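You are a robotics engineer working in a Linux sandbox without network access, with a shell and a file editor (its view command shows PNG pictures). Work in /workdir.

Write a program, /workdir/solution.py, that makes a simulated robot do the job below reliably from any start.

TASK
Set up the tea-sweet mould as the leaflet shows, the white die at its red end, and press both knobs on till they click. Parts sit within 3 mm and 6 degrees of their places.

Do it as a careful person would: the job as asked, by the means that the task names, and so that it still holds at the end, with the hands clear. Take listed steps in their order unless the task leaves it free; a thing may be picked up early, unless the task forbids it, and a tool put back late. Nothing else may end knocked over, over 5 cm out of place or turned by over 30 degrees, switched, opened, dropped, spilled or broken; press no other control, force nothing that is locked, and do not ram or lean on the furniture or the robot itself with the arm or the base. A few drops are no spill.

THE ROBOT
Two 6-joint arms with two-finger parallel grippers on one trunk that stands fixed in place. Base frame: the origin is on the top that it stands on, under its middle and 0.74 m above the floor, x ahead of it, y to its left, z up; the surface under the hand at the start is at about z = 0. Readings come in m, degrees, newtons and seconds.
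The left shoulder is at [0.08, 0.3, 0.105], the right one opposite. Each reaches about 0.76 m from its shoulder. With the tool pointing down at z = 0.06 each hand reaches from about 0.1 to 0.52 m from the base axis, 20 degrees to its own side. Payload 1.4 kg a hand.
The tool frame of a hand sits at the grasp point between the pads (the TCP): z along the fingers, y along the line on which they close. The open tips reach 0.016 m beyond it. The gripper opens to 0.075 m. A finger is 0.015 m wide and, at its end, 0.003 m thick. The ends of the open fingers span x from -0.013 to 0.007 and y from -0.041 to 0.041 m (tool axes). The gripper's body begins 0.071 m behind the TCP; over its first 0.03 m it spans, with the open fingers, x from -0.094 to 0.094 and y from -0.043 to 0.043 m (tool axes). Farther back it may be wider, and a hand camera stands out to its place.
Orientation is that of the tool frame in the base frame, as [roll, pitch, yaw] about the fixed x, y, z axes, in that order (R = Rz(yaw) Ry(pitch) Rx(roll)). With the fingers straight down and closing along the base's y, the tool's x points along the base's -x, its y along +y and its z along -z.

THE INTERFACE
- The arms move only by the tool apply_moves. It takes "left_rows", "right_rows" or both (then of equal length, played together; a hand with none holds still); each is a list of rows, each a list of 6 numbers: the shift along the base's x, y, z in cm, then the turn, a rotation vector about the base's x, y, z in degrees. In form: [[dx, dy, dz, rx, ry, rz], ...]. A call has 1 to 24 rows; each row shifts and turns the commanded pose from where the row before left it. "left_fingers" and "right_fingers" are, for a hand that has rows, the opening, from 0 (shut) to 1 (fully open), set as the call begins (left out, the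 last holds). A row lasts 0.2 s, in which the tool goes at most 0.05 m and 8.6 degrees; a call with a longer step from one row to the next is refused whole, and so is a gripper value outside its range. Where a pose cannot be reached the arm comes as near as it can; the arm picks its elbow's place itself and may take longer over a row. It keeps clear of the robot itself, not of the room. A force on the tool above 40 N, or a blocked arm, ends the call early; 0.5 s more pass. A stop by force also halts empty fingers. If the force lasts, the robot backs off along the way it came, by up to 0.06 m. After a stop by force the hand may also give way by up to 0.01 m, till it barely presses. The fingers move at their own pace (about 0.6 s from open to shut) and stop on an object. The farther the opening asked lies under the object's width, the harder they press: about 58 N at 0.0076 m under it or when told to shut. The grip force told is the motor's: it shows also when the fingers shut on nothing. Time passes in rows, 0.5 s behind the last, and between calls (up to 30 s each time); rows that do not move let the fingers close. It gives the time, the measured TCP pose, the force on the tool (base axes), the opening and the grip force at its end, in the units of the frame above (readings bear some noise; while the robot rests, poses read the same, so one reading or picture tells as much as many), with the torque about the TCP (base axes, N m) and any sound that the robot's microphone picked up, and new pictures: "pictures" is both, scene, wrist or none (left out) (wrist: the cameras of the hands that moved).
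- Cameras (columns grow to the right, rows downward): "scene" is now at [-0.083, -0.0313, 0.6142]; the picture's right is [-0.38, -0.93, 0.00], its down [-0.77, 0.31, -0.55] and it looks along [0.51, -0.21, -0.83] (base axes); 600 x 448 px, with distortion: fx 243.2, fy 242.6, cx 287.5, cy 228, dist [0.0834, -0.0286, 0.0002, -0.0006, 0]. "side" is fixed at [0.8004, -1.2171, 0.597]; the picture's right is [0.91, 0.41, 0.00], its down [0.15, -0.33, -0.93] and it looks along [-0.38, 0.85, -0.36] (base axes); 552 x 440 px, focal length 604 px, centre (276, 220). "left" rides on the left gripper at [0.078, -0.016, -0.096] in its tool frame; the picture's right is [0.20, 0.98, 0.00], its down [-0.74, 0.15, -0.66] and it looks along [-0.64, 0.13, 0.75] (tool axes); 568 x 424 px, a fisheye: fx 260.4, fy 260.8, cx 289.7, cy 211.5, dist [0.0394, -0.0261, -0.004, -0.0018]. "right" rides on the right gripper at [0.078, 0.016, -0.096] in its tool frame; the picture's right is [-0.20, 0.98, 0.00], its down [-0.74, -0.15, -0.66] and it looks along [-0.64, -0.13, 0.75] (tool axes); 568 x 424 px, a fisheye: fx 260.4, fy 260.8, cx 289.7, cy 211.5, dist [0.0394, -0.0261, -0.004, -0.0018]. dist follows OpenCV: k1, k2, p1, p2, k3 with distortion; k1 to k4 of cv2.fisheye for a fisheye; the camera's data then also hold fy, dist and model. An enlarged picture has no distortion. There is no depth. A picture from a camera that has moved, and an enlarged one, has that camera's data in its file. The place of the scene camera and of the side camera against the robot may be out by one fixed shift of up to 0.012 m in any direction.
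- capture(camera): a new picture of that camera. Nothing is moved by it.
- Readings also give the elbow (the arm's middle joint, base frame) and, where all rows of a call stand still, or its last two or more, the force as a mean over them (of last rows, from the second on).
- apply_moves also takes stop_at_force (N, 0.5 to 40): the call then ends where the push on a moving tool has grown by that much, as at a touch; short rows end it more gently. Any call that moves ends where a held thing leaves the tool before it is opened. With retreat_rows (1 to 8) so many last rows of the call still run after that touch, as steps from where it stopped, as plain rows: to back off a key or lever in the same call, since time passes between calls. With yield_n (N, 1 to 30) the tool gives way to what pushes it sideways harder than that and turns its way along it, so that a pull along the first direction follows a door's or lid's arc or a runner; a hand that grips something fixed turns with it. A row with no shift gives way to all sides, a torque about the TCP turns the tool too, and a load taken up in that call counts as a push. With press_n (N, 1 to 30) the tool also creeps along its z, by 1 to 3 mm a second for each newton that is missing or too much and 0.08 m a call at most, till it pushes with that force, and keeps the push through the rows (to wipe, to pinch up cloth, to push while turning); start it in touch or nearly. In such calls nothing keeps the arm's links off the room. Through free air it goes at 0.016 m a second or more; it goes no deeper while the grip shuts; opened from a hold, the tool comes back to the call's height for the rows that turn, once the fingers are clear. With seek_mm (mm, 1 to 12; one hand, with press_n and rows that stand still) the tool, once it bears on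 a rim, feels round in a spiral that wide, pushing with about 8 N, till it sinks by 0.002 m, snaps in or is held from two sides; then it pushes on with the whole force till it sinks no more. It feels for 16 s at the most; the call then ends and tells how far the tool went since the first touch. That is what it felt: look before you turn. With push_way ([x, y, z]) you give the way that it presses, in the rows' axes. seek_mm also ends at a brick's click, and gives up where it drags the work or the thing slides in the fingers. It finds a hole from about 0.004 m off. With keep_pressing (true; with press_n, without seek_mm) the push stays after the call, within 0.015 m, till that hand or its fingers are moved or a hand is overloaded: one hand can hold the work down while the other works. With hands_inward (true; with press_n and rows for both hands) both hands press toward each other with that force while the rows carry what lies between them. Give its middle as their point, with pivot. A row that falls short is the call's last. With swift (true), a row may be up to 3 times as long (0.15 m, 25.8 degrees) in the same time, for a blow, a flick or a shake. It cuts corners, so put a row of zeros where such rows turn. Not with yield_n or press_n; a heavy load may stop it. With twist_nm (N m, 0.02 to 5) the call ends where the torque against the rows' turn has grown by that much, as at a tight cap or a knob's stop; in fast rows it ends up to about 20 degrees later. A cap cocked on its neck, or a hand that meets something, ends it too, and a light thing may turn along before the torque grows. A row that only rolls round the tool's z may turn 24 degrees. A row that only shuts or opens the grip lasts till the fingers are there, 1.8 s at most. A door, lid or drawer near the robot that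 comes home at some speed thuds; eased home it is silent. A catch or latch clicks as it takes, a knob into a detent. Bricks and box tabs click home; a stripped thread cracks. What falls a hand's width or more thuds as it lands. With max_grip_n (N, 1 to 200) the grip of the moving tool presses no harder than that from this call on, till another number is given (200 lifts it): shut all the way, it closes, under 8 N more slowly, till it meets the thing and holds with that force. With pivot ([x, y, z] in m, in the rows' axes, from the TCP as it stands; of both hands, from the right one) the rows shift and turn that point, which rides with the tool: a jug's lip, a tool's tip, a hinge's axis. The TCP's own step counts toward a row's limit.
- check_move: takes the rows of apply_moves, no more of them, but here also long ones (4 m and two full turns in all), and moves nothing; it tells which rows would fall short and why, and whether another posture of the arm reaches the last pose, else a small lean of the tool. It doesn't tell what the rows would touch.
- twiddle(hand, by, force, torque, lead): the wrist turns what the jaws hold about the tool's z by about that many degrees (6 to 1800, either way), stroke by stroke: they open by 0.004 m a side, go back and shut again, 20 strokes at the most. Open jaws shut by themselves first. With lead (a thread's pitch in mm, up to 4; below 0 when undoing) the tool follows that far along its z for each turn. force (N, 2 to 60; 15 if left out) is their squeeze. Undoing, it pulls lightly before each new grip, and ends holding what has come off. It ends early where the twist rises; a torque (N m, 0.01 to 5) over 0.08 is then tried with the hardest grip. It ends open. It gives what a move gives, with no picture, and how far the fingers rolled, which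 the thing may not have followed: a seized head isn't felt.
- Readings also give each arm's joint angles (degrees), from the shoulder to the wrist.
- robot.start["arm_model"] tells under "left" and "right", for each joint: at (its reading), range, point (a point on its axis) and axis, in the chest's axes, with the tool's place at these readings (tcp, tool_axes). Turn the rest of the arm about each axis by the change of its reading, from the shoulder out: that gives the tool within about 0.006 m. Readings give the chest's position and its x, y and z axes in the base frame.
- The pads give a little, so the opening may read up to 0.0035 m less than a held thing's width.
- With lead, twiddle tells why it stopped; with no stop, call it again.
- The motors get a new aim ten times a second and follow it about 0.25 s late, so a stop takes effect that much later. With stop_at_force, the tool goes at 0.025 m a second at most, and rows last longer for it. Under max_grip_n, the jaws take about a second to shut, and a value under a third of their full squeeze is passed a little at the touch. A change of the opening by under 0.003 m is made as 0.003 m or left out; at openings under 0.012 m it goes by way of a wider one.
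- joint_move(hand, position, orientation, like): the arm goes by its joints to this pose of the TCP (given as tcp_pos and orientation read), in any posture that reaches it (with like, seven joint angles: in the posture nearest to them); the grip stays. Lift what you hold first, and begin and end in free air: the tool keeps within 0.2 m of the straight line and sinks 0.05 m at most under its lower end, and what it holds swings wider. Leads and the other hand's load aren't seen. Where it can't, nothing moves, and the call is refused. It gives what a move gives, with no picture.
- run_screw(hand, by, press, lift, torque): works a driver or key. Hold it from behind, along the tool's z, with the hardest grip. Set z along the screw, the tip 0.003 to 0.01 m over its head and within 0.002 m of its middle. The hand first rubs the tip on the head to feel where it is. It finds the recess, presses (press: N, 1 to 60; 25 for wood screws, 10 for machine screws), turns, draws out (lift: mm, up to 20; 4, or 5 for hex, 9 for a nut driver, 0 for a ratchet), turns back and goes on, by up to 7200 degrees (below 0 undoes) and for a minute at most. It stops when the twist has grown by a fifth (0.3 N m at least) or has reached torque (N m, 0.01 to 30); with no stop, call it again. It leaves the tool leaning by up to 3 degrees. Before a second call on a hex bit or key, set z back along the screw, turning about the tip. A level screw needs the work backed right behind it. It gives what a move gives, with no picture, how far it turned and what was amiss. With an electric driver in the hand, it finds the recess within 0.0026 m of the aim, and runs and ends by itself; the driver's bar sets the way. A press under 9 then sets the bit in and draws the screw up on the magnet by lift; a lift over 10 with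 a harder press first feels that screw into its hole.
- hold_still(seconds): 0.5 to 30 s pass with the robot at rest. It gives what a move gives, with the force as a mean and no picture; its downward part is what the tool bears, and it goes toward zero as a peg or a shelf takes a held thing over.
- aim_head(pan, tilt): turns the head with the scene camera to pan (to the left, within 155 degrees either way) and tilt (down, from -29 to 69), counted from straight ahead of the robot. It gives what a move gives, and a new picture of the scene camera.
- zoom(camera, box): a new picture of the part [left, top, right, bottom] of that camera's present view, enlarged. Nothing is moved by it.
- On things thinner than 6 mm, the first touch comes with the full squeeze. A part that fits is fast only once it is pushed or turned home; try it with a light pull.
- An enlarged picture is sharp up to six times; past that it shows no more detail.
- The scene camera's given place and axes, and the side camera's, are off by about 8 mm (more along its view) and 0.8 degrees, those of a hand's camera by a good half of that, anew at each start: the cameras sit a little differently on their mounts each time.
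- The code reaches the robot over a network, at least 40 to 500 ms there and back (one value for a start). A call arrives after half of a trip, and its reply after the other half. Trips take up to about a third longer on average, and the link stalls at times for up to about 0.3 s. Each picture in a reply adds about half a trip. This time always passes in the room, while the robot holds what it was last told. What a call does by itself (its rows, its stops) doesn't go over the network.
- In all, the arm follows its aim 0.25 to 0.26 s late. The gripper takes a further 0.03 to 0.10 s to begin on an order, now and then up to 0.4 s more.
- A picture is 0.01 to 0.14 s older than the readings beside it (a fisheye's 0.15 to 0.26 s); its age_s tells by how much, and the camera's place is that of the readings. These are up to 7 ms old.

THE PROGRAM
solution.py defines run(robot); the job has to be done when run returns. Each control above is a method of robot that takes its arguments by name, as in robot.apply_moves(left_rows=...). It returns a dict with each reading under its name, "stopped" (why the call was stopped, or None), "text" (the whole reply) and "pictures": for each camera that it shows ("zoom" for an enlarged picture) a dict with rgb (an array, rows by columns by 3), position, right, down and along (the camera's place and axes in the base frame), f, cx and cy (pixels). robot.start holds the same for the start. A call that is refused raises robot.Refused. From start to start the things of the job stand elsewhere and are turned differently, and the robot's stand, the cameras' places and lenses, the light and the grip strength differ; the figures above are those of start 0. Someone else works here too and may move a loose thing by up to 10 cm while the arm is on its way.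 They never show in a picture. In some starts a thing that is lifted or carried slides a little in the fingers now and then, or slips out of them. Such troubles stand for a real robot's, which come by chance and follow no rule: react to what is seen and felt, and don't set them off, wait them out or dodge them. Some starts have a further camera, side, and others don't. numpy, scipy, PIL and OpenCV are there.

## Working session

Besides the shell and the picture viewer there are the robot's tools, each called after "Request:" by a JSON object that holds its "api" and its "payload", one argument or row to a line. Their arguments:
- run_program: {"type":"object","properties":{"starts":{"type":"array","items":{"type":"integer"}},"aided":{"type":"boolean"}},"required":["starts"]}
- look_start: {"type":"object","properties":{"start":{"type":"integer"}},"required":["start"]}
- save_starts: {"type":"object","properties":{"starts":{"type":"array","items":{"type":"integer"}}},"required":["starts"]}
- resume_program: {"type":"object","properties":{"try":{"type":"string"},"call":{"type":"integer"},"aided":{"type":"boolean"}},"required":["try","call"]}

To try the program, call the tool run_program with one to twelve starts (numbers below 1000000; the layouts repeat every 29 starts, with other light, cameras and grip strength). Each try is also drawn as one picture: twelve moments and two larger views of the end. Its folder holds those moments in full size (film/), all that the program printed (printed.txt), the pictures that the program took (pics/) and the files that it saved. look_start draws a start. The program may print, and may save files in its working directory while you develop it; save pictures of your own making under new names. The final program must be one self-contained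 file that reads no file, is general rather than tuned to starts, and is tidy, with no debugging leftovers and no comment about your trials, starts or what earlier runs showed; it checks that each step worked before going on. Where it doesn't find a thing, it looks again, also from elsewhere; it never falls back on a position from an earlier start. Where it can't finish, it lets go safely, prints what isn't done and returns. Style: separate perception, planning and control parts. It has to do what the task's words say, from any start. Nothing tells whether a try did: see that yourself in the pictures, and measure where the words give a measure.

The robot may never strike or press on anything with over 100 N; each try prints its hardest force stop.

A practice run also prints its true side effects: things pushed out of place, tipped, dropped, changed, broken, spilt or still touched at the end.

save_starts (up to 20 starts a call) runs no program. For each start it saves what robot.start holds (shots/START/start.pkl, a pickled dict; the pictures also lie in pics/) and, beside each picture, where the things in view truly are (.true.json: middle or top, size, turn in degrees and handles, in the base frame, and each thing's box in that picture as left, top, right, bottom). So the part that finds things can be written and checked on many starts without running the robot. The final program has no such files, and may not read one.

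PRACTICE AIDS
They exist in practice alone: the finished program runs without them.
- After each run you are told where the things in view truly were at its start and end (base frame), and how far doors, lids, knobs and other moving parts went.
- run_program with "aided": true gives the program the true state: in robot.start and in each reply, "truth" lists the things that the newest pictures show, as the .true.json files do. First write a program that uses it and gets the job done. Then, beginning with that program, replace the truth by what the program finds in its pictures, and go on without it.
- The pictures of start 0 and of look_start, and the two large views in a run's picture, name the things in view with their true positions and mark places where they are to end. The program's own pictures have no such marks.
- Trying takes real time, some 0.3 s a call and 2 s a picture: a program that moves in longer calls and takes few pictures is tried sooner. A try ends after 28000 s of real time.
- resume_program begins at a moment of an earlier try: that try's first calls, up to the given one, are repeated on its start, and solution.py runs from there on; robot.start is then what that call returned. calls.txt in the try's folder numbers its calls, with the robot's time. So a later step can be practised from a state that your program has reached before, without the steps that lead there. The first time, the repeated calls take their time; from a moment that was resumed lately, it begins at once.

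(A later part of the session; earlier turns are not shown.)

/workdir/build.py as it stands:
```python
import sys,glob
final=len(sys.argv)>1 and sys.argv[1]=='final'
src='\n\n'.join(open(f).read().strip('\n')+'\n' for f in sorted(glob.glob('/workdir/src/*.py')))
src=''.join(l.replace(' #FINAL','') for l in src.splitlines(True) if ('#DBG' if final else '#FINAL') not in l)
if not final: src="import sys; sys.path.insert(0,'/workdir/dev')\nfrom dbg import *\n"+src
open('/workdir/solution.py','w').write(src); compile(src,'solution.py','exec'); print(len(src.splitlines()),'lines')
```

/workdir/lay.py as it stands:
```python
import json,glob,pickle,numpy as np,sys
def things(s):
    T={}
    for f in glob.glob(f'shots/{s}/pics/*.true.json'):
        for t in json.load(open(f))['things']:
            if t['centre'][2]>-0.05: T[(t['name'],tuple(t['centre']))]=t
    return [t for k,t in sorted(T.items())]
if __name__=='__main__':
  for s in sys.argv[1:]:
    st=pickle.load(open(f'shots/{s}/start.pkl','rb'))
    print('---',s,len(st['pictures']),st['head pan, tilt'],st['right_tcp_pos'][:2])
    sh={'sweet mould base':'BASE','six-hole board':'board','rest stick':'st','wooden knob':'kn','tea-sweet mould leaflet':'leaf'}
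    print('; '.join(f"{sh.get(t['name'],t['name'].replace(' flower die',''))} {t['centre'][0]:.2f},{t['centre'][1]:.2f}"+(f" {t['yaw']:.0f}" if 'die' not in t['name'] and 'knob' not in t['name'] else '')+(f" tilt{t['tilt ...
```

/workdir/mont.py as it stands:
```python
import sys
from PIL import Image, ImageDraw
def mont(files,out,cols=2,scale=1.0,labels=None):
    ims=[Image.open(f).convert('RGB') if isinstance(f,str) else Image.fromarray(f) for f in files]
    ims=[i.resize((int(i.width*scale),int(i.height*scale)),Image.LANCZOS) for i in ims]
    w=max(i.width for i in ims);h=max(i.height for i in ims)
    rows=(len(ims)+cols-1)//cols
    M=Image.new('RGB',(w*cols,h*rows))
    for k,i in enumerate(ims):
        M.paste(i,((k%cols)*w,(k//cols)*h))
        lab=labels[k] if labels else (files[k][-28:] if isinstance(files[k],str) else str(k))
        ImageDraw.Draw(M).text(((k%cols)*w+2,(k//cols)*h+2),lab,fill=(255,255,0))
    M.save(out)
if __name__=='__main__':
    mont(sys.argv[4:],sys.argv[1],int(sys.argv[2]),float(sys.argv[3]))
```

```bash
cd /workdir && sed -n 1,140p runs/013_start41/dbg.txt | cut -c1-230; cat dev/looks.py dev/x1.py
```

```text
[4 4s] fixtures: 395 402 [1.1620709, 14.404323]
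[6 10s] calibration: 536 560 [-2.53 11.41  1.76  2.37  2.31 -2.31]
[8 13s] calibration: 553 578 [-1.62 -4.89  1.06 -0.23  0.05 -0.43]
[10 18s] calibration: 487 494 [-1.25  0.3   0.22  0.02  0.62 -0.06]
[12 24s] calibration: 386 393 [ 2.41  1.24 -0.51 -0.28 -0.46 -0.56]
[14 28s] calibration: 562 574 [-0.13 -0.69 -2.   -0.04  0.19  0.1 ]
[16 31s] calibration: 379 384 [-1.71  1.27  0.6   0.05  0.44  0.3 ]
[16 31s] calibrated: 6 6 [ 0.18 -0.07  0.4   2.4   1.1  -2.31] [-4.07 -2.44 -2.79  0.73 -0.04  0.04] [ 275.33 -136.86] -87.51
[20 38s] register: 398 402 [ 5.09  9.3   7.5   0.    1.06 -0.37]
[22 38s] mould again: 577 578 [-0.05 -0.09  0.04 -0.13  0.03  0.02]
[28 38s] finds board: [(0.87, 371.0, -148.0, 10.0, 1)]
[28 38s] finds stick: [(0.89, 393.0, -434.0, 18.0, 1), (0.86, 339.0, -437.0, 18.0, 1)]
[28 38s] finds knob: [(0.93, 275.0, -472.0, 20.0, 1), (0.92, 244.0, -382.0, 20.0, 1), (0.54, 729.0, -574.0, 20.0, 1)]
[28 38s] finds white die: [(0.86, 331.0, 124.0, 26.0, 1), (0.41, 128.0, -397.0, 14.0, 0), (0.37, 72.0, -413.0, 19.0, 1)]
[28 38s] finds yellow die: [(0.92, 269.0, 188.0, 26.0, 1), (0.45, 272.0, 16.0, 47.0, 1), (0.38, 281.0, -306.0, 47.0, 1)]
[28 38s] finds green die: [(0.9, 428.0, 67.0, 19.0, 1)]
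[28 38s] finds pink die: [(0.81, 269.0, 124.0, 26.0, 1)]
[28 38s] finds blue die: [(0.86, 508.0, 158.0, 19.0, 1), (0.42, 2.0, -4.0, 26.0, 1), (0.39, 16.0, -26.0, 19.0, 1)]
[28 38s] finds black die: [(0.79, 330.0, 189.0, 26.0, 1), (0.46, 307.0, -703.0, 14.0, 0), (0.45, 352.0, 199.0, 26.0, 1)]
[28 38s] survey:
[31 51s] calibration: 531 575 [-6.11  0.52 -9.5  -0.55  0.41 -2.26]
[33 56s] calibration: 388 403 [-0.69  2.05  3.7  -0.05  0.09 -0.15]
[35 60s] calibration: 537 565 [ 0.54  0.68  1.09 -0.09 -0.32  0.39]
[37 63s] calibration: 330 353 [ 0.03  0.01  0.22  0.01 -0.14 -0.25]
[39 67s] calibration: 515 542 [ 1.36 -0.07  1.07 -0.2  -0.21  0.05]
[41 70s] calibration: 518 575 [-2.93  0.33 -2.24 -0.2   0.25 -0.08]
[41 70s] calibrated: 6 6 [ 0.53  0.75 -0.92 -0.48 -0.02  2.01] [-2.75  5.72 -1.07 -0.57  0.03  0.24] [ 287.36 -139.78] -88.33
[41 70s] plan stick: right 2.66 [-35.47  19.33 102.99  54.95  88.9   53.79] tilt 0.0 [19.   0.  14.5] None
[47 81s] look stick: 0.87 [ 335.27 -438.83   16.  ] [-3.26 -1.82 -1.88] 1.0
[47 81s] plan stick: right 2.06 [-36.03  19.14 103.71  54.43  88.9   53.25] tilt 0.0 [19.   0.  14.5] None
[49 89s] settle: [0.04 0.85 1.36] [ 0.09 -0.31  0.08  0.07 -0.05  0.03] [0. 0. 0. 0. 0. 0.]
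[51 89s] look stick: 0.9 [ 335.7  -438.89   17.21] [ 0.43 -0.06  1.22] 1.0
[54 97s] grip: 15.0 58.8 [ 0.26 -0.32  1.03]
[58 104s] inspect stick: (106, 118) [ 0.59  0.12  0.26  0.47 -1.29 -0.22] (609, 649) [-0.23 -0.09  1.27 -0.19  0.09  0.17]
[59 109s] settle: [-0.4  -0.69 -1.08] [ 0.06  0.22 -0.08  0.22  0.2  -0.04] [-0.05  0.15 -0.04 -0.03  0.02 -0.01]
[60 114s] settle: [-0.01 -0.59 -2.13] [ 0.    0.12  0.31 -0.27  0.14 -0.09] [-0.08  0.04 -0.   -0.14 -0.08  0.01]
[62 114s] inspect stick: (113, 118) [ 0.02  0.1  -0.21  0.1   0.    0.06] (572, 609) [ 0.1  -0.41  0.1  -0.17  0.08 -0.14]
[62 114s] aim: 0.69 [-0.14 -0.41  9.29 -0.39 -0.16  0.18]
[63 119s] entered: 0.41 [ 1.61  0.69  0.32  0.31 -0.27  0.16] [-0.5, -1.1, 0.1]
[64 122s] pushed: -0.84 [ 1.54  0.85 -0.93  0.01 -0.28 -0.03] [0.6, 0.2, 0.4]
[69 128s] check stick: (125, 130) (731, 755) [ 1.53  0.29 -0.04 -0.17  0.09 -0.24] [0.89]
[69 128s] checkpoint: 10
[69 128s] plan stick: right 2.37 [-30.87  28.45  90.21  58.61  88.9   58.29] tilt 0.0 [19.   0.  14.5] None
[73 135s] look stick: 0.9 [ 390.03 -437.23   17.51] [-0.59 -1.49  1.18] 1.0
[73 135s] plan stick: right 1.8 [-31.14  28.36  90.08  58.84  88.9   58.44] tilt 0.0 [19.   0.  14.5] None
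[75 142s] settle: [ 0.15 -0.21  0.94] [-0.05  0.08 -0.32  0.29 -0.08 -0.2 ] [-0.08 -0.02 -0.16 -0.01 -0.14  0.05]
[77 142s] look stick: 0.91 [ 390.79 -435.15   18.13] [0.76 2.08 0.62] 1.0
[80 151s] grip: 15.0 58.7 [ 2.11 -1.3   3.88]
[83 156s] inspect stick: (108, 120) [-0.58  0.21  1.09  0.03 -0.91  0.25] (444, 478) [ 1.15 -1.21 -1.28 -0.39 -0.2   0.33]
[84 162s] settle: [ 0.17 -0.65 -0.22] [-0.08 -0.1   0.13 -0.17  0.15  0.1 ] [-0.05 -0.06  0.01 -0.15 -0.1   0.15]
[86 162s] inspect stick: (110, 120) [ 0.04  0.02  0.05  0.07 -0.06  0.06] (415, 438) [ 0.49 -0.48  0.25 -0.28 -0.02 -0.22]
[86 162s] aim: 0.99 [ 0.87 -0.19 10.86 -0.2  -0.49 -0.01]
[87 166s] settle: [ 0.55  0.65 -0.91] [ 0.11  0.09  0.09 -0.28 -0.02  0.02] [-0.02 -0.01 -0.06 -0.06 -0.18  0.1 ]
[88 171s] settle: [ 0.53 -0.6   0.31] [-0.13  0.09 -0.17  0.09  0.07  0.08] [-0.07 -0.05 -0.11  0.08 -0.17  0.09]
[90 171s] inspect stick: (110, 120) [ 0.01  0.04 -0.03 -0.02 -0.03  0.04] (415, 444) [ 0.2   0.37 -0.06 -0.04 -0.02 -0.11]
[90 171s] aim: 0.59 [ 0.21 -0.37 11.85 -0.04 -0.06 -0.14]
[91 176s] entered: -0.29 [ 0.11 -0.   -0.42  0.27 -0.37  0.15] [-2.4, -0.3, 0.1]
[92 179s] pushed: -0.36 [ 0.6   0.21 -0.44  0.06 -0.27  0.05] [1.3, 0.4, 2.6]
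[97 185s] check stick: (125, 128) (494, 551) [-0.02 -0.61 -0.25 -0.97 -0.28 -0.09] [0.91]
[97 185s] checkpoint: 9
[97 185s] plan white die: left 2.03 [ 32.05  16.14 104.95  49.9   87.39 -17.13] tilt 10.0 [-1.74  0.   13.12] None
[102 197s] look white die: 0.78 [330.21 124.6   25.31] [-0.36  0.21 -0.48] 1.0
[102 197s] plan white die: left 1.43 [ 32.01  16.08 105.14  49.72  87.58 -16.04] tilt 10.0 [-1.74  0.   13.12] None
[104 205s] settle: [-0.31 -0.2   0.37] [ 0.1  -0.1   0.04 -0.01  0.12  0.16] [0. 0. 0. 0. 0. 0.]
[106 205s] look white die: 0.81 [330.75 124.55  25.22] [ 0.54 -0.06 -0.09] 1.0
[109 215s] grip: 26.7 58.6 [-0.59 -1.37  0.56]
[112 218s] inspect white die: (171, 179) [-0.64  0.28  0.78 -0.28  0.52  0.04] (505, 599) [ 0.61  0.68  0.33  0.21 -0.29 -0.44]
[113 224s] settle: [-1.01 -0.25 -2.27] [ 0.1   0.22  0.19 -0.16 -0.04  0.28] [-0.05  0.05 -0.02  0.   -0.06 -0.08]
[114 228s] settle: [-0.92  0.66 -1.78] [ 0.11  0.13  0.21 -0.01  0.13  0.09] [-0.1  -0.06 -0.12  0.08 -0.04 -0.22]
[116 228s] inspect white die: (171, 179) [-0.12  0.07  0.17 -0.06  0.01  0.01] (418, 483) [-0.01  1.1   0.13  0.04 -0.14  0.03]
[116 228s] aim: 1.87 [-1.29 -1.24 13.55  0.2   0.49 -0.02]
[117 232s] settle: [-0.05  0.62 -2.87] [ 0.01  0.03  0.6  -0.55  0.05 -0.25] [-0.15 -0.12 -0.22  0.09 -0.11 -0.27]
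[118 237s] settle: [-0.85  1.11 -0.77] [-0.03 -0.01  0.19  0.12 -0.07  0.11] [-0.16 -0.14 -0.52  0.36 -0.13 -0.14]
[120 237s] inspect white die: (170, 179) [ 0.04 -0.04 -0.07  0.06  0.1  -0.01] (443, 507) [ 0.21 -0.07  0.05  0.07 -0.    0.05]
[120 237s] aim: 1.65 [-1.49  0.1  14.6  -0.22  0.44  0.07]
[121 242s] settle: [ 0.91 -0.94 -1.03] [-0.01  0.16  0.   -0.33  0.07  0.11] [-0.14 -0.13 -0.62  0.3  -0.09 -0.2 ]
[122 246s] settle: [-1.21  1.36 -1.45] [-0.04  0.06  0.23  0.16 -0.26 -0.32] [-0.14 -0.21 -0.62  0.47 -0.13 -0.25]
[124 246s] inspect white die: (171, 179) [-0.02  0.01  0.03 -0.04 -0.06 -0.  ] (448, 491) [-0.06 -0.43  0.06  0.09 -0.03 -0.02]
[124 246s] aim: 1.63 [-1.41  0.04 13.88 -0.25  0.45 -0.3 ]
[125 251s] entered: 6.71 [ 1.08  0.87  6.7   0.02 -0.26  0.05] [-0.4, -1.3, -0.6]
[126 254s] pushed: -0.22 [ 0.82  0.4  -0.22  0.12 -0.16  0.27] [-3.2, 4.7, -1.8]
[131 261s] check white die: (130, 148) (387, 469) [0.51 0.04 0.68 0.08 0.06 0.  ] [0.66]
[131 261s] checkpoint: 8
[131 261s] plan yellow die: left 2.33 [ 24.93 -11.03 134.46  38.18  83.76 -19.57] tilt 20.0 [-3.42  0.   13.58] None
[135 267s] look yellow die: 0.97 [268.98 189.78  26.73] [0.24 1.31 0.95] 1.0
[135 267s] plan yellow die: left 1.74 [ 24.65 -11.2  134.37  38.42  83.8  -19.46] tilt 20.0 [-3.42  0.   13.58] None
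[137 275s] settle: [ 0.73 -0.63  2.42] [ 0.13 -0.15 -0.4   0.28  0.11  0.07] [-0.12 -0.24 -0.73  0.39  0.   -0.09]
[138 279s] settle: [ 0.53 -0.11  1.64] [-0.07 -0.35 -0.04 -0.03 -0.08 -0.01] [-0.18 -0.17 -0.53  0.25 -0.05 -0.13]
[140 279s] look yellow die: 0.96 [269.26 188.86  26.38] [ 0.28 -0.93 -0.34] 1.0
[143 289s] grip: 26.7 59.3 [ 2.06 -0.78  2.31]
[146 293s] inspect yellow die: (179, 186) [-0.3   0.33  0.68  0.25  0.76 -0.08] (641, 743) [ 1.34 -0.57  1.46  0.05 -0.16  0.1 ]
[147 298s] settle: [-0.49  0.28 -1.93] [ 0.11  0.18  0.13 -0.06  0.17 -0.04] [-0.15  0.01 -0.51  0.26 -0.01 -0.12]
[148 303s] settle: [ 0.62  0.39 -0.92] [-0.07  0.17 -0.07  0.05  0.04 -0.11] [-0.2  -0.08 -0.58  0.29 -0.09 -0.1 ]
[150 303s] inspect yellow die: (168, 180) [-0.06  0.04  0.09  0.06  0.06 -0.01] (596, 676) [ 0.16  0.21  0.24 -0.06 -0.08  0.09]
[150 303s] aim: 0.76 [-0.1   0.68 14.21  0.11  0.25 -0.12]
[151 308s] entered: 4.44 [-0.32 -0.08  4.45 -0.1  -0.14  0.11] [-0.7, 2.0, -1.0]
[152 311s] pushed: -0.88 [-0.17 -0.3  -0.88  0.   -0.05  0.05] [-1.0, 2.7, -1.6]
[157 317s] check yellow die: (144, 150) (532, 624) [-0.39 -0.13 -0.6  -0.06  0.04  0.  ] [0.8]
[157 317s] checkpoint: 7
[157 317s] plan green die: left 2.46 [32.34 34.02 82.08 46.54 98.87 23.3 ] tilt 20.0 [-3.42  0.   13.58] None
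[161 323s] look green die: 0.88 [430.15  71.03  16.75] [-3.27  6.95  3.22] 1.0
[161 323s] plan green die: left 1.93 [31.63 32.11 84.44 45.45 97.4  18.82] tilt 20.0 [-3.42  0.   13.58] None
[164 332s] settle: [-0.22 -0.43  3.65] [ 0.07 -0.61  0.2  -0.11  0.04  0.11] [-0.17 -0.16 -0.55  0.27 -0.11 -0.05]
[165 337s] settle: [-0.13 -0.13  0.9 ] [ 0.01 -0.16  0.06 -0.02 -0.01  0.1 ] [-0.2   0.14 -0.64  0.32 -0.14 -0.1 ]
[167 337s] look green die: 0.88 [429.31  68.46  17.08] [-0.83 -2.57  0.32] 1.0
[167 337s] plan green die: left 2.43 [31.01 31.59 85.32 43.74 89.66 -3.03] tilt 20.0 [-3.42  0.   13.58] None
[170 340s] look green die: 0.88 [430.08  69.14  17.08] [0.76 0.69 0.  ] 1.0
[170 340s] plan green die: left 1.89 [30.78 31.67 85.18 43.83 88.74 -5.56] tilt 20.0 [-3.42  0.   13.58] None
[172 348s] settle: [ 0.43 -1.39  0.05] [ 0.09 -0.08  0.17 -0.44 -0.06  0.17] [-0.21  0.22 -0.67  0.33 -0.13 -0.15]
[174 348s] look green die: 0.88 [429.02  67.37  17.04] [-1.05 -1.78 -0.04] 1.0
[177 358s] grip: 26.7 59.1 [ 1.99 -0.54  1.37]
[180 362s] inspect green die: (176, 185) [-0.26  0.3  -0.04  0.04  0.24 -0.01] (509, 620) [-0.03 -0.1   1.4   0.86 -0.69  0.06]
[181 367s] settle: [ 0.14  0.83 -2.41] [ 0.    0.41 -0.2   0.3   0.15 -0.08] [-0.26  0.26 -0.76  0.55 -0.1  -0.23]
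[182 372s] settle: [-1.06  0.12 -2.3 ] [ 0.03  0.41 -0.23  0.33 -0.2   0.04] [-0.26  0.06 -0.66  0.4  -0.18 -0.19]
[184 372s] inspect green die: (174, 185) [-0.08  0.05  0.06 -0.06 -0.08  0.04] (474, 575) [ 0.51 -0.18 -0.08 -0.14  0.08  0.02]
[184 372s] aim: 1.1 [-0.92 -0.36 13.07 -0.02  0.29 -0.11]
[185 376s] settle: [ 1.09  0.48 -0.18] [-0.12  0.13 -0.19  0.15  0.03 -0.11] [-0.27 -0.14 -0.54  0.23 -0.07 -0.21]
[186 381s] settle: [-0.53  0.46 -0.79] [ 0.02  0.15 -0.12  0.26 -0.06 -0.07] [-0.21 -0.21 -0.45  0.16 -0.09 -0.16]
[188 381s] inspect green die: (166, 177) [ 0.05 -0.02 -0.02  0.02  0.04  0.02] (460, 569) [-0.74  1.48 -0.02 -0.07  0.06  0.09]
[188 381s] aim: 2.02 [-0.75 -1.8  14.55  0.01  0.24 -0.22]
[189 386s] settle: [ 0.08  0.65 -1.09] [-0.04 -0.19  0.56 -0.43  0.02  0.04] [-0.22 -0.29 -0.38  0.03 -0.06 -0.12]
[190 390s] settle: [ 0.08  0.95 -0.38] [-0.06 -0.27  0.53 -0.32  0.02  0.03] [-0.2  -0.19 -0.67  0.25 -0.07 -0.14]
[192 390s] inspect green die: (168, 179) [ 0.06 -0.02 -0.12  0.02  0.    0.01] (504, 608) [ 0.33 -0.74 -0.01 -0.03 -0.11 -0.06]
[192 390s] aim: 1.49 [-0.5   1.34 15.13  0.08  0.03  0.13]
[193 395s] entered: 4.72 [ 0.42 -0.32  4.72 -0.02 -0.17  0.2 ] [0.6, -0.5, -0.2]
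[194 399s] pushed: -0.18 [ 1.14 -0.26 -0.19 -0.12 -0.27 -0.03] [-0.9, 1.5, 0.4]
[199 405s] check green die: (141, 152) (498, 578) [ 0.59  0.29  0.37 -0.48  0.67  0.  ] [0.73]
[199 405s] checkpoint: 6
[199 405s] plan pink die: right 2.23 [63.88 37.51 73.68 46.16 90.56  6.9 ] tilt 20.0 [-3.42  0.   13.58] None
[206 424s] look pink die: 0.88 [268.29 128.21  30.69] [-0.67  2.42  4.4 ] 1.0
[206 424s] plan pink die: right 1.7 [64.16 37.88 72.05 47.49 91.29  8.91] tilt 20.0 [-3.42  0.   13.58] None
[207 431s] settle: [-0.64 -0.82  1.97] [-0.01 -0.18 -0.17  0.43 -0.1   0.01] [-0.01 -0.09 -0.02  0.03 -0.21  0.05]
[208 435s] settle: [-0.53  0.17  0.19] [ 0.06  0.09 -0.21  0.22  0.03  0.08] [-0.   -0.    0.06 -0.18 -0.16  0.05]
[210 435s] look pink die: 0.9 [269.42 127.41  30.39] [ 1.13 -0.8  -0.3 ] 1.0
[213 445s] grip: 26.7 58.6 [-1.09 -1.69 -1.23]
[216 449s] inspect pink die: (174, 182) [ 0.35 -0.07 -0.33 -0.22 -0.8   0.09] (681, 878) [-2.28  0.65  0.42 -0.1   0.12 -0.15]
[217 455s] settle: [-0.29 -1.16 -0.85] [-0.21  0.05  0.13  0.04 -0.    0.08] [-0.03 -0.05  0.17 -0.29 -0.17  0.  ]
[218 459s] settle: [-0.75 -0.3  -1.32] [ 0.06  0.19  0.11  0.02  0.04 -0.04] [ 0.07 -0.07  0.1  -0.31 -0.17 -0.03]
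[220 459s] inspect pink die: (167, 182) [ 0.24  0.04 -0.27 -0.07 -0.19  0.04] (605, 789) [-0.88 -0.52 -0.03  0.1  -0.04  0.18]
[220 459s] aim: 1.46 [-1.13 -0.83 14.21  0.1   0.2  -0.11]
"""Collects the hand-camera looks at untouched parts from runs, with calibrated camera poses and the truth."""
exec(open('/workdir/dev/env.py').read())
import re,os
from lay import things
KINDS={k.name:k for k in (STICK,KNOB,BOARD,*DIES)}
def kind_of(n): return STICK if 'stick' in n else KNOB if 'wooden knob' in n else BOARD if 'six-hole' in n else DIES[DIE_ORDER.index(n.split()[0])] if 'flower die' in n else None
def true_pose(t):
    k=kind_of(t['name']); return flat_pose(*t['centre'],t['yaw']*DEG+np.pi/2*(k is STICK))@flat_pose(0,0,-.00065*isinstance(k,Die))
def models(run,L):
    DATA=pickle.load(open('dev/cal.pkl','rb')); s=int(run.split('start')[1])%29; t=[t for t in things(s) if 'mould base' in t['name']][0]; out={}
    for hand in ('right','left'):
        if (run,hand) in DATA:
            d=DATA[run,hand]; m=out[hand]=ArmModel(L[0][2],hand)
            M=calibrate(m,[Sighting(*x) for x in d['moulds']],[Sighting(*x) for x in d['fingers']],flat_pose(*t['centre'][:2],0,t['yaw']*DEG),np.array([.0004,.0004,.3*DEG]))
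    return out
def views_at(run,L,ms,n,tints):
    hand=L[n-1][1]['camera']; m=ms[hand]; last=[r for _,_,r in L[:n+1] if 'right_tcp_pos' in r][-1]; q=m.kinematics.inverse(m.read_pose(last))
    v=View(with_rgb(run,0,L[n-1][2])['pictures'][hand],m.camera(q)); z=View(with_rgb(run,0,L[n][2])['pictures']['zoom'],v.T)
    bodies=[apply(m.tool(q),b) for b in Hand(last[hand+'_gripper_width']).bodies()]
    v.hide(bodies); z.hide(bodies); z.table=tints[hand]=v.balance(tints.get(hand)); return [v,z],m.tool(q),hand
def looks(run,only=None):
    L=read_log(run); ms=models(run,L); s=int(run.split('start')[1])%29; tints={}
    for l in open(f'runs/{run}/dbg.txt'):
        g=re.match(r'\[(\d+) \S+\] look ([a-z ]+): (\S+) \[(.*?)\]',l)
        if not g or only and not re.search(only,g[2]): continue
        k=KINDS[g[2]]; p=np.array(g[4].split(),float)/1000; n=int(g[1])
        c=sorted([true_pose(t) for t in things(s) if kind_of(t['name']) is k],key=lambda T:np.linalg.norm(T[:3,3]-p))
        if np.linalg.norm(c[0][:2,3]-p[:2])<.03 and float(g[3])>.45: yield (n,k,c[0],*views_at(run,L,ms,n,tints))
exec(open('/workdir/dev/looks.py').read())
rng=np.random.default_rng(0); E={}
for run in sys.argv[2:]:
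    for n,k,T,views,tool,hand in looks(run,sys.argv[1]):
        T0=T@flat_pose(*rng.normal(0,.002,2),0,rng.normal(0,.02)); T0[2,3]=k.depth(T)+.0035
        a=fit_pose(k,views,T0,FROM_HAND); f=fit_pose(k,views,T0,FROM_HEAD); b=fit_pose(k,views,f.T,FROM_HAND,reaches=(2,1.2,.8,.8))
        ax=rot(UP*yaw_of(tool)).T
        e=[ax@(x.T[:3,3]-T[:3,3])*1000 for x in (a,f,b)]; E.setdefault(k.name,[]).append(np.r_[e[0],e[1],e[2]])
        if abs(e[2]).max()>3 or abs(e[0]).max()>4: print(run,n,k.name,*e,(a.matched,a.shown),(b.matched,b.shown))
for k,e in E.items(): print(k,len(e),'mean',np.mean(e,0),'sd',np.std(e,0))
```

```bash
cd /workdir && ls runs | tail -30; ls runs/013_start41 runs/013_start41/dbg | head -80; grep -h "MISHAP\|reply\|pressed" runs/013_start*/dbg.txt | cut -c1-220
```

```text
001_start0
004_start0
005_start0
005_start12
005_start3
005_start7
006_start0
006_start12
006_start3
007_start0
008_start0
009_start0
010_start0
011_start0
012_start0
012_start32
012_start41
013_start41
013_start58
013_start60
013_start63
013_start64
013_start65
014_start0
014_start32
014_start63
014_start64
runs/013_start41:
calls.txt
dbg
dbg.txt
film
film.png
log.pkl
pics
printed.txt
solution.py
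state

runs/013_start41/dbg:
004_fixtures.jpg
006_calibration.jpg
008_calibration.jpg
010_calibration.jpg
012_calibration.jpg
014_calibration.jpg
016_calibration.jpg
020_register.jpg
022_mould_again.jpg
028_survey.jpg
031_calibration.jpg
033_calibration.jpg
035_calibration.jpg
037_calibration.jpg
039_calibration.jpg
041_calibration.jpg
047_look_stick.jpg
051_look_stick.jpg
058_inspect_stick.jpg
062_inspect_stick.jpg
069_check_stick.jpg
073_look_stick.jpg
077_look_stick.jpg
083_inspect_stick.jpg
086_inspect_stick.jpg
090_inspect_stick.jpg
097_check_stick.jpg
102_look_white_die.jpg
106_look_white_die.jpg
112_inspect_white_die.jpg
116_inspect_white_die.jpg
120_inspect_white_die.jpg
124_inspect_white_die.jpg
131_check_white_die.jpg
135_look_yellow_die.jpg
140_look_yellow_die.jpg
146_inspect_yellow_die.jpg
150_inspect_yellow_die.jpg
157_check_yellow_die.jpg
161_look_green_die.jpg
167_look_green_die.jpg
170_look_green_die.jpg
174_look_green_die.jpg
180_inspect_green_die.jpg
184_inspect_green_die.jpg
188_inspect_green_die.jpg
192_inspect_green_die.jpg
199_check_green_die.jpg
206_look_pink_die.jpg
210_look_pink_die.jpg
216_inspect_pink_die.jpg
220_inspect_pink_die.jpg
224_inspect_pink_die.jpg
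228_inspect_pink_die.jpg
235_check_pink_die.jpg
241_look_blue_die.jpg
246_look_blue_die.jpg
252_mould_again.jpg
258_survey.jpg
261_look_blue_die.jpg
267_look_blue_die.jpg
273_inspect_blue_die.jpg
277_inspect_blue_die.jpg
281_inspect_blue_die.jpg
285_inspect_blue_die.jpg
292_check_blue_die.jpg
299_look_black_die.jpg
[247 521s] MISHAP: Mishap('the fingers met something on their way to the blue die')
[307 650s] MISHAP: Mishap('the hand has no room to set the black die down')
[420 893s] reply: None ['heard: snap'] ['heard']
[420 893s] pressed: -3.95 [ 1.41  0.43 -4.01 -0.28 -4.81 -0.32] [-1.7, -3.1, 24.0]
[430 909s] MISHAP: Mishap('no hand can take the knob')
[431 909s] MISHAP: Refused('row 1 steps farther than a row can; nothing moved')
[441 914s] MISHAP: Mishap('no hand can take the knob')
[449 914s] MISHAP: Mishap('no hand can take the knob')
[457 914s] MISHAP: Mishap('no hand can take the knob')
[465 914s] MISHAP: Mishap('no hand can take the knob')
[473 914s] MISHAP: Mishap('no hand can take the knob')
[481 914s] MISHAP: Mishap('no hand can take the knob')
[358 751s] reply: None ['heard: snap'] ['heard']
[358 751s] pressed: -3.12 [ 0.81  0.52 -3.04 -0.29 -3.88 -0.09] [-1.4, -2.2, 24.9]
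[360 753s] reply: stopped in row 1 (right hand): the force on the tool passed its limit at 40 N (the readings are from after the stop); the commanded pose is now the measured one ['stops so far: 1, the hardest at 40 N', 
[360 753s] MISHAP: Mishap('the right arm was stopped: stopped in row 1 (right hand): the force on the tool passed its limit at 40 N (the readings are from after the stop); the commanded pose is now the measured one')
[361 754s] reply: None ['stops so far: 1, the hardest at 40 N'] ['stops so far']
[362 759s] reply: None ['stops so far: 1, the hardest at 40 N'] ['stops so far']
[363 761s] reply: None ['stops so far: 1, the hardest at 40 N'] ['stops so far']
[372 769s] reply: None ['stops so far: 1, the hardest at 40 N'] ['stops so far']
[373 771s] reply: None ['stops so far: 1, the hardest at 40 N'] ['stops so far']
[374 772s] reply: None ['stops so far: 1, the hardest at 40 N'] ['stops so far']
[377 775s] reply: None ['stops so far: 1, the hardest at 40 N'] ['stops so far']
[378 780s] reply: None ['stops so far: 1, the hardest at 40 N'] ['stops so far']
[381 784s] reply: None ['stops so far: 1, the hardest at 40 N'] ['stops so far']
[382 788s] reply: None ['stops so far: 1, the hardest at 40 N'] ['stops so far']
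[383 789s] reply: None ['stops so far: 1, the hardest at 40 N'] ['stops so far']
[384 791s] reply: None ['stops so far: 1, the hardest at 40 N'] ['stops so far']
[387 793s] reply: None ['stops so far: 1, the hardest at 40 N'] ['stops so far']
[388 798s] reply: None ['stops so far: 1, the hardest at 40 N'] ['stops so far']
[388 798s] MISHAP: Mishap('something holds the right hand back')
[389 799s] reply: None ['stops so far: 1, the hardest at 40 N'] ['stops so far']
[390 802s] reply: None ['stops so far: 1, the hardest at 40 N'] ['stops so far']
[391 802s] reply: None ['stops so far: 1, the hardest at 40 N'] ['stops so far']
[392 808s] reply: None ['stops so far: 1, the hardest at 40 N'] ['stops so far']
[393 809s] reply: None ['stops so far: 1, the hardest at 40 N'] ['stops so far']
[393 809s] MISHAP: Mishap('something holds the right hand back')
[394 809s] MISHAP: Refused('row 1 steps farther than a row can; nothing moved')
[395 810s] reply: None ['stops so far: 1, the hardest at 40 N'] ['stops so far']
[396 812s] reply: stopped in row 6 (right hand): the force on the tool passed its limit at 52 N (the readings are from after the stop); the commanded pose is now the measured one ['stops so far: 2, the hardest at 52 N', 
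[396 812s] MISHAP: Mishap('the right arm was stopped: stopped in row 6 (right hand): the force on the tool passed its limit at 52 N (the readings are from after the stop); the commanded pose is now the measured one')
[397 813s] reply: None ['stops so far: 2, the hardest at 52 N'] ['stops so far']
[398 815s] reply: None ['stops so far: 2, the hardest at 52 N'] ['stops so far']
[399 816s] reply: None ['stops so far: 2, the hardest at 52 N'] ['stops so far']
[400 821s] reply: None ['stops so far: 2, the hardest at 52 N'] ['stops so far']
[401 823s] reply: None ['stops so far: 2, the hardest at 52 N'] ['stops so far']
[401 823s] MISHAP: Mishap('something holds the right hand back')
[402 823s] MISHAP: Refused('row 1 steps farther than a row can; nothing moved')
[403 824s] reply: None ['stops so far: 2, the hardest at 52 N'] ['stops so far']
[404 826s] reply: stopped in row 6 (right hand): the force on the tool passed its limit at 50 N (the readings are from after the stop); the commanded pose is now the measured one ['stops so far: 3, the hardest at 52 N', 
[404 826s] MISHAP: Mishap('the right arm was stopped: stopped in row 6 (right hand): the force on the tool passed its limit at 50 N (the readings are from after the stop); the commanded pose is now the measured one')
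[405 827s] reply: None ['stops so far: 3, the hardest at 52 N'] ['stops so far']
[406 829s] reply: None ['stops so far: 3, the hardest at 52 N'] ['stops so far']
[407 830s] reply: None ['stops so far: 3, the hardest at 52 N'] ['stops so far']
[408 831s] reply: None ['stops so far: 3, the hardest at 52 N'] ['stops so far']
[409 836s] reply: None ['stops so far: 3, the hardest at 52 N'] ['stops so far']
[410 838s] reply: None ['stops so far: 3, the hardest at 52 N'] ['stops so far']
[410 838s] MISHAP: Mishap('something holds the right hand back')
[411 839s] reply: None ['stops so far: 3, the hardest at 52 N'] ['stops so far']
[412 841s] reply: None ['stops so far: 3, the hardest at 52 N'] ['stops so far']
[413 842s] reply: None ['stops so far: 3, the hardest at 52 N'] ['stops so far']
[414 844s] reply: None ['stops so far: 3, the hardest at 52 N'] ['stops so far']
[415 849s] reply: None ['stops so far: 3, the hardest at 52 N'] ['stops so far']
[416 850s] reply: None ['stops so far: 3, the hardest at 52 N'] ['stops so far']
[416 850s] MISHAP: Mishap('something holds the right hand back')
[417 851s] reply: None ['stops so far: 3, the hardest at 52 N'] ['stops so far']
[418 854s] reply: None ['stops so far: 3, the hardest at 52 N'] ['stops so far']
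[419 854s] reply: None ['stops so far: 3, the hardest at 52 N'] ['stops so far']
[420 860s] reply: None ['stops so far: 3, the hardest at 52 N'] ['stops so far']
[421 861s] reply: None ['stops so far: 3, the hardest at 52 N'] ['stops so far']
[421 861s] MISHAP: Mishap('something holds the right hand back')
[422 862s] reply: None ['stops so far: 3, the hardest at 52 N'] ['stops so far']
[423 864s] reply: None ['heard: pop', 'stops so far: 3, the hardest at 52 N'] ['heard', 'stops so far']
[424 865s] reply: None ['stops so far: 3, the hardest at 52 N'] ['stops so far']
[425 867s] reply: None ['stops so far: 3, the hardest at 52 N'] ['stops so far']
[426 872s] reply: None ['stops so far: 3, the hardest at 52 N'] ['stops so far']
[427 873s] reply: None ['stops so far: 3, the hardest at 52 N'] ['stops so far']
[427 873s] MISHAP: Mishap('something holds the right hand back')
[428 874s] reply: None ['stops so far: 3, the hardest at 52 N'] ['stops so far']
[429 877s] reply: None ['stops so far: 3, the hardest at 52 N'] ['stops so far']
[430 877s] reply: None ['stops so far: 3, the hardest at 52 N'] ['stops so far']
[431 879s] reply: None ['stops so far: 3, the hardest at 52 N'] ['stops so far']
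[432 884s] reply: None ['stops so far: 3, the hardest at 52 N'] ['stops so far']
[433 886s] reply: None ['stops so far: 3, the hardest at 52 N'] ['stops so far']
[433 886s] MISHAP: Mishap('something holds the right hand back')
[434 887s] reply: None ['stops so far: 3, the hardest at 52 N'] ['stops so far']
[435 889s] reply: None ['stops so far: 3, the hardest at 52 N'] ['stops so far']
[436 890s] reply: None ['stops so far: 3, the hardest at 52 N'] ['stops so far']
[437 892s] reply: None ['stops so far: 3, the hardest at 52 N'] ['stops so far']
[438 897s] reply: None ['stops so far: 3, the hardest at 52 N'] ['stops so far']
[439 898s] reply: None ['stops so far: 3, the hardest at 52 N'] ['stops so far']
[439 898s] MISHAP: Mishap('something holds the right hand back')
[440 899s] reply: None ['stops so far: 3, the hardest at 52 N'] ['stops so far']
[441 902s] reply: None ['stops so far: 3, the hardest at 52 N'] ['stops so far']
[442 902s] reply: None ['stops so far: 3, the hardest at 52 N'] ['stops so far']
[443 904s] reply: None ['stops so far: 3, the hardest at 52 N'] ['stops so far']
[444 909s] reply: None ['stops so far: 3, the hardest at 52 N'] ['stops so far']
[445 910s] reply: None ['stops so far: 3, the hardest at 52 N'] ['stops so far']
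[445 910s] MISHAP: Mishap('something holds the right hand back')
[446 912s] reply: None ['stops so far: 3, the hardest at 52 N'] ['stops so far']
[447 914s] reply: None ['stops so far: 3, the hardest at 52 N'] ['stops so far']
[448 915s] reply: None ['stops so far: 3, the hardest at 52 N'] ['stops so far']
[449 920s] reply: None ['stops so far: 3, the hardest at 52 N'] ['stops so far']
[450 921s] reply: None ['stops so far: 3, the hardest at 52 N'] ['stops so far']
[450 921s] MISHAP: Mishap('something holds the right hand back')
[383 779s] reply: None ['heard: snap'] ['heard']
[383 779s] pressed: -3.25 [ 1.84  0.32 -3.23 -0.02 -4.43  0.21] [-1.5, -3.5, 24.6]
[396 800s] MISHAP: Mishap('no hand can take the knob')
[406 805s] MISHAP: Mishap('no hand can take the knob')
[414 805s] MISHAP: Mishap('no hand can take the knob')
[422 805s] MISHAP: Mishap('no hand can take the knob')
[430 805s] MISHAP: Mishap('no hand can take the knob')
[438 805s] MISHAP: Mishap('no hand can take the knob')
[446 805s] MISHAP: Mishap('no hand can take the knob')
[454 805s] MISHAP: Mishap('no hand can take the knob')
[59 107s] MISHAP: Mishap('the fingers met something on their way to the stick')
[83 140s] MISHAP: Mishap('the hand has no room to set the stick down')
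[128 215s] MISHAP: Mishap('the stick does not stay in one place')
[154 254s] MISHAP: Mishap('the stick is not where it was')
[175 288s] MISHAP: Mishap('the fingers met something on their way to the stick')
[194 315s] MISHAP: Mishap('the fingers met something on their way to the stick')
[218 352s] MISHAP: Mishap('the hand has no room to set the stick down')
[262 427s] MISHAP: Mishap('the stick does not stay in one place')
[58 112s] MISHAP: Mishap('the hand has no room to set the stick down')
[435 1000s] reply: None ['heard: snap'] ['heard']
[435 1000s] pressed: -3.91 [ 2.52  0.21 -3.92 -0.42 -4.52 -0.03] [-2.1, -2.0, 25.1]
[445 1017s] MISHAP: Mishap('no hand can take the knob')
[446 1017s] MISHAP: Refused('row 1 steps farther than a row can; nothing moved')
[456 1023s] MISHAP: Mishap('no hand can take the knob')
[464 1023s] MISHAP: Mishap('no hand can take the knob')
[472 1023s] MISHAP: Mishap('no hand can take the knob')
[480 1023s] MISHAP: Mishap('no hand can take the knob')
[488 1023s] MISHAP: Mishap('no hand can take the knob')
[496 1023s] MISHAP: Mishap('no hand can take the knob')
[69 132s] MISHAP: Mishap('the stick does not stay in one place')
[121 231s] MISHAP: Mishap('the fingers met something on their way to the stick')
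[357 758s] MISHAP: Mishap('the black die does not go into its place')
[482 1036s] reply: None ['heard: snap'] ['heard']
[482 1036s] pressed: -3.26 [-0.04  0.61 -3.21  0.65 -3.99  0.22] [-1.4, -2.4, 25.5]
[500 1070s] MISHAP: Mishap('no hand can take the knob')
[510 1075s] MISHAP: Mishap('no hand can take the knob')
[518 1075s] MISHAP: Mishap('no hand can take the knob')
[526 1075s] MISHAP: Mishap('no hand can take the knob')
[534 1075s] MISHAP: Mishap('no hand can take the knob')
[542 1075s] MISHAP: Mishap('no hand can take the knob')
[550 1075s] MISHAP: Mishap('no hand can take the knob')
[558 1075s] MISHAP: Mishap('no hand can take the knob')
```

View /workdir/start0/pics/000_scene.png

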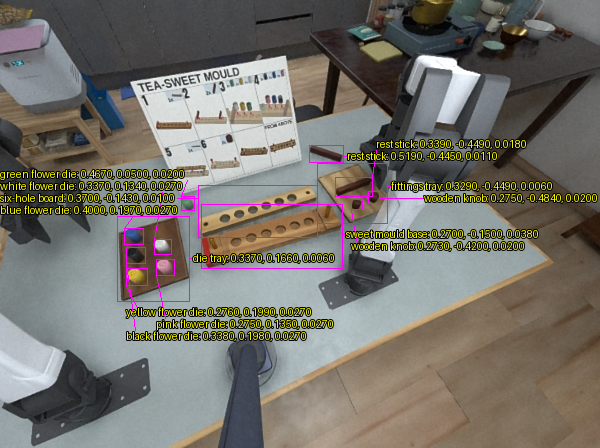

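```bash
cd /workdir && python build.py && cat dev/env.py && time python dev/x1.py 'die|knob|board' 013_start41 013_start58 013_start60 013_start64 013_start65 2>&1 | tail -40 | cut -c1-200
```

```text
1822 lines
import sys,glob,pickle,time
sys.path.insert(0,'/workdir'); sys.path.insert(0,'/workdir/dev')
from dbg import *
STATE["out"]="/workdir/v/dbg"
for _f in sorted(glob.glob('/workdir/src/*.py')): exec(compile(''.join(l if '#FINAL' not in l else '\n' for l in open(_f)),_f,'exec'))
from mont import mont
np.set_printoptions(linewidth=200,suppress=True,precision=2)
S6=np.array([1e3]*3+[180/np.pi]*3)
def load(run):
    L=pickle.load(open(f'/workdir/runs/{run}/log.pkl','rb')); out=[]; last=None
    for n,k,r in L:
        if 'right_tcp_pos' in r: last=r
        for c,P in r.get('pictures',{}).items(): out.append((k.get('camera',c),c=='zoom',P,last,n))
    return L,out
def overlay(v,items,sc=1.5,crop=None):
    im=np.clip(v.image-4,0,255); im=np.where((v.hidden>0)[...,None],im*.75+[30,0,30],im).astype(np.uint8); im=cv2.resize(im,None,fx=sc,fy=sc,interpolation=cv2.INTER_CUBIC)
    for shape,T in items:
        for q in project_edges(v,T,shape)[1]: cv2.circle(im,tuple((((q+.5)*sc-.5)*8).round().astype(int).tolist()),6,(0,255,255),-1,cv2.LINE_AA,3)
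    if crop is not None: im=im[int(crop[1]*sc):int(crop[3]*sc),int(crop[0]*sc):int(crop[2]*sc)]
    return im
PAL={"table":(90,130,130),"white":(255,255,255),"black":(0,0,0),"blue":(0,0,255),"green":(0,220,0),"pink":(255,130,220),"yellow":(255,255,0),"rosewood":(130,0,40),"tray wood":(90,60,20),"mould wood":(230,120,30),"light wood":(230,200,130),"red":(255,0,0)}
def classes(v): return sum(v.share(c)[...,None]*np.array(PAL[c]) for c in COLOURS).astype(np.uint8)
013_start41 267 blue die [-1.9  -0.43 -1.79] [-3.65 -0.6   2.96] [-4.2  -0.68  2.72] (190, 220) (130, 218)
013_start41 299 black die [-4.05 -0.05 -0.79] [-5.53  0.02 -2.55] [-4.   -0.04 -0.73] (186, 220) (189, 218)
013_start41 393 knob [-2.76  3.01 -2.19] [-3.3   3.07 -3.12] [-2.77  3.02 -2.2 ] (173, 180) (173, 180)
013_start58 271 black die [-4.34  2.09 -3.48] [-4.91  2.18 -3.89] [-4.28  2.02 -3.18] (150, 220) (155, 220)
013_start58 331 knob [-3.72  2.04 -2.63] [-4.08  2.11 -3.23] [-3.73  2.04 -2.64] (172, 180) (172, 180)
013_start60 254 blue die [ 0.78 -3.1  -0.31] [ 2.48 -2.9   1.21] [ 0.79 -3.11 -0.29] (190, 218) (191, 220)
013_start60 294 black die [-0.99  3.07 -1.44] [-2.14  3.21 -2.38] [-0.97  3.05 -1.44] (188, 218) (189, 218)
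013_start64 409 knob [ 6.33 -1.05 -3.29] [ 6.22 -1.06 -3.5 ] [ 6.37 -1.02 -3.19] (119, 180) (109, 179)
013_start64 415 knob [ 3.88  1.77 -3.72] [ 4.12  2.02 -3.52] [ 3.91  1.72 -3.66] (81, 158) (74, 157)
013_start65 492 knob [-4.42 -5.95 -2.82] [-4.8  -5.86 -3.5 ] [-4.54 -5.93 -3.  ] (73, 146) (74, 145)
white die 10 mean [-0.12  0.63  0.13 -1.75  0.37 -2.45 -0.13  0.63  0.12] sd [1.35 0.78 0.45 1.53 0.8  0.36 1.36 0.78 0.42]
yellow die 10 mean [-0.18  0.12 -0.   -1.67 -0.15 -2.25 -0.17  0.12 -0.  ] sd [1.32 1.58 0.31 1.38 1.58 0.38 1.32 1.58 0.3 ]
green die 16 mean [-0.62  0.58 -0.39  0.64  0.7   1.01 -0.61  0.59 -0.37] sd [0.99 1.19 0.64 0.82 1.16 1.35 0.98 1.19 0.64]
pink die 10 mean [-0.89  0.16  0.09 -2.15  0.33 -1.4  -0.9   0.16  0.08] sd [1.26 0.99 0.67 2.44 1.04 1.75 1.24 0.99 0.69]
blue die 18 mean [ 0.18 -0.06 -0.48  0.62  0.01  0.36  0.06 -0.08 -0.22] sd [1.24 1.42 0.92 2.3  1.4  1.55 1.54 1.43 1.13]
black die 14 mean [-1.76  0.25 -0.91 -3.57  0.49 -2.76 -1.78  0.25 -0.91] sd [1.17 1.41 1.01 1.18 1.35 0.52 1.15 1.4  0.96]
board 10 mean [-1.37 -0.71  0.04 -1.19 -0.72  0.43 -1.36 -0.73  0.05] sd [0.77 0.7  0.46 0.68 0.7  0.36 0.78 0.7  0.47]
knob 11 mean [-1.    0.32 -1.94 -1.64  0.44 -3.01 -1.01  0.32 -1.96] sd [3.13 2.51 1.04 3.38 2.51 0.4  3.16 2.5  1.03]
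real	0m17.110s
user	0m16.:00s
sys	0m0.231s
```

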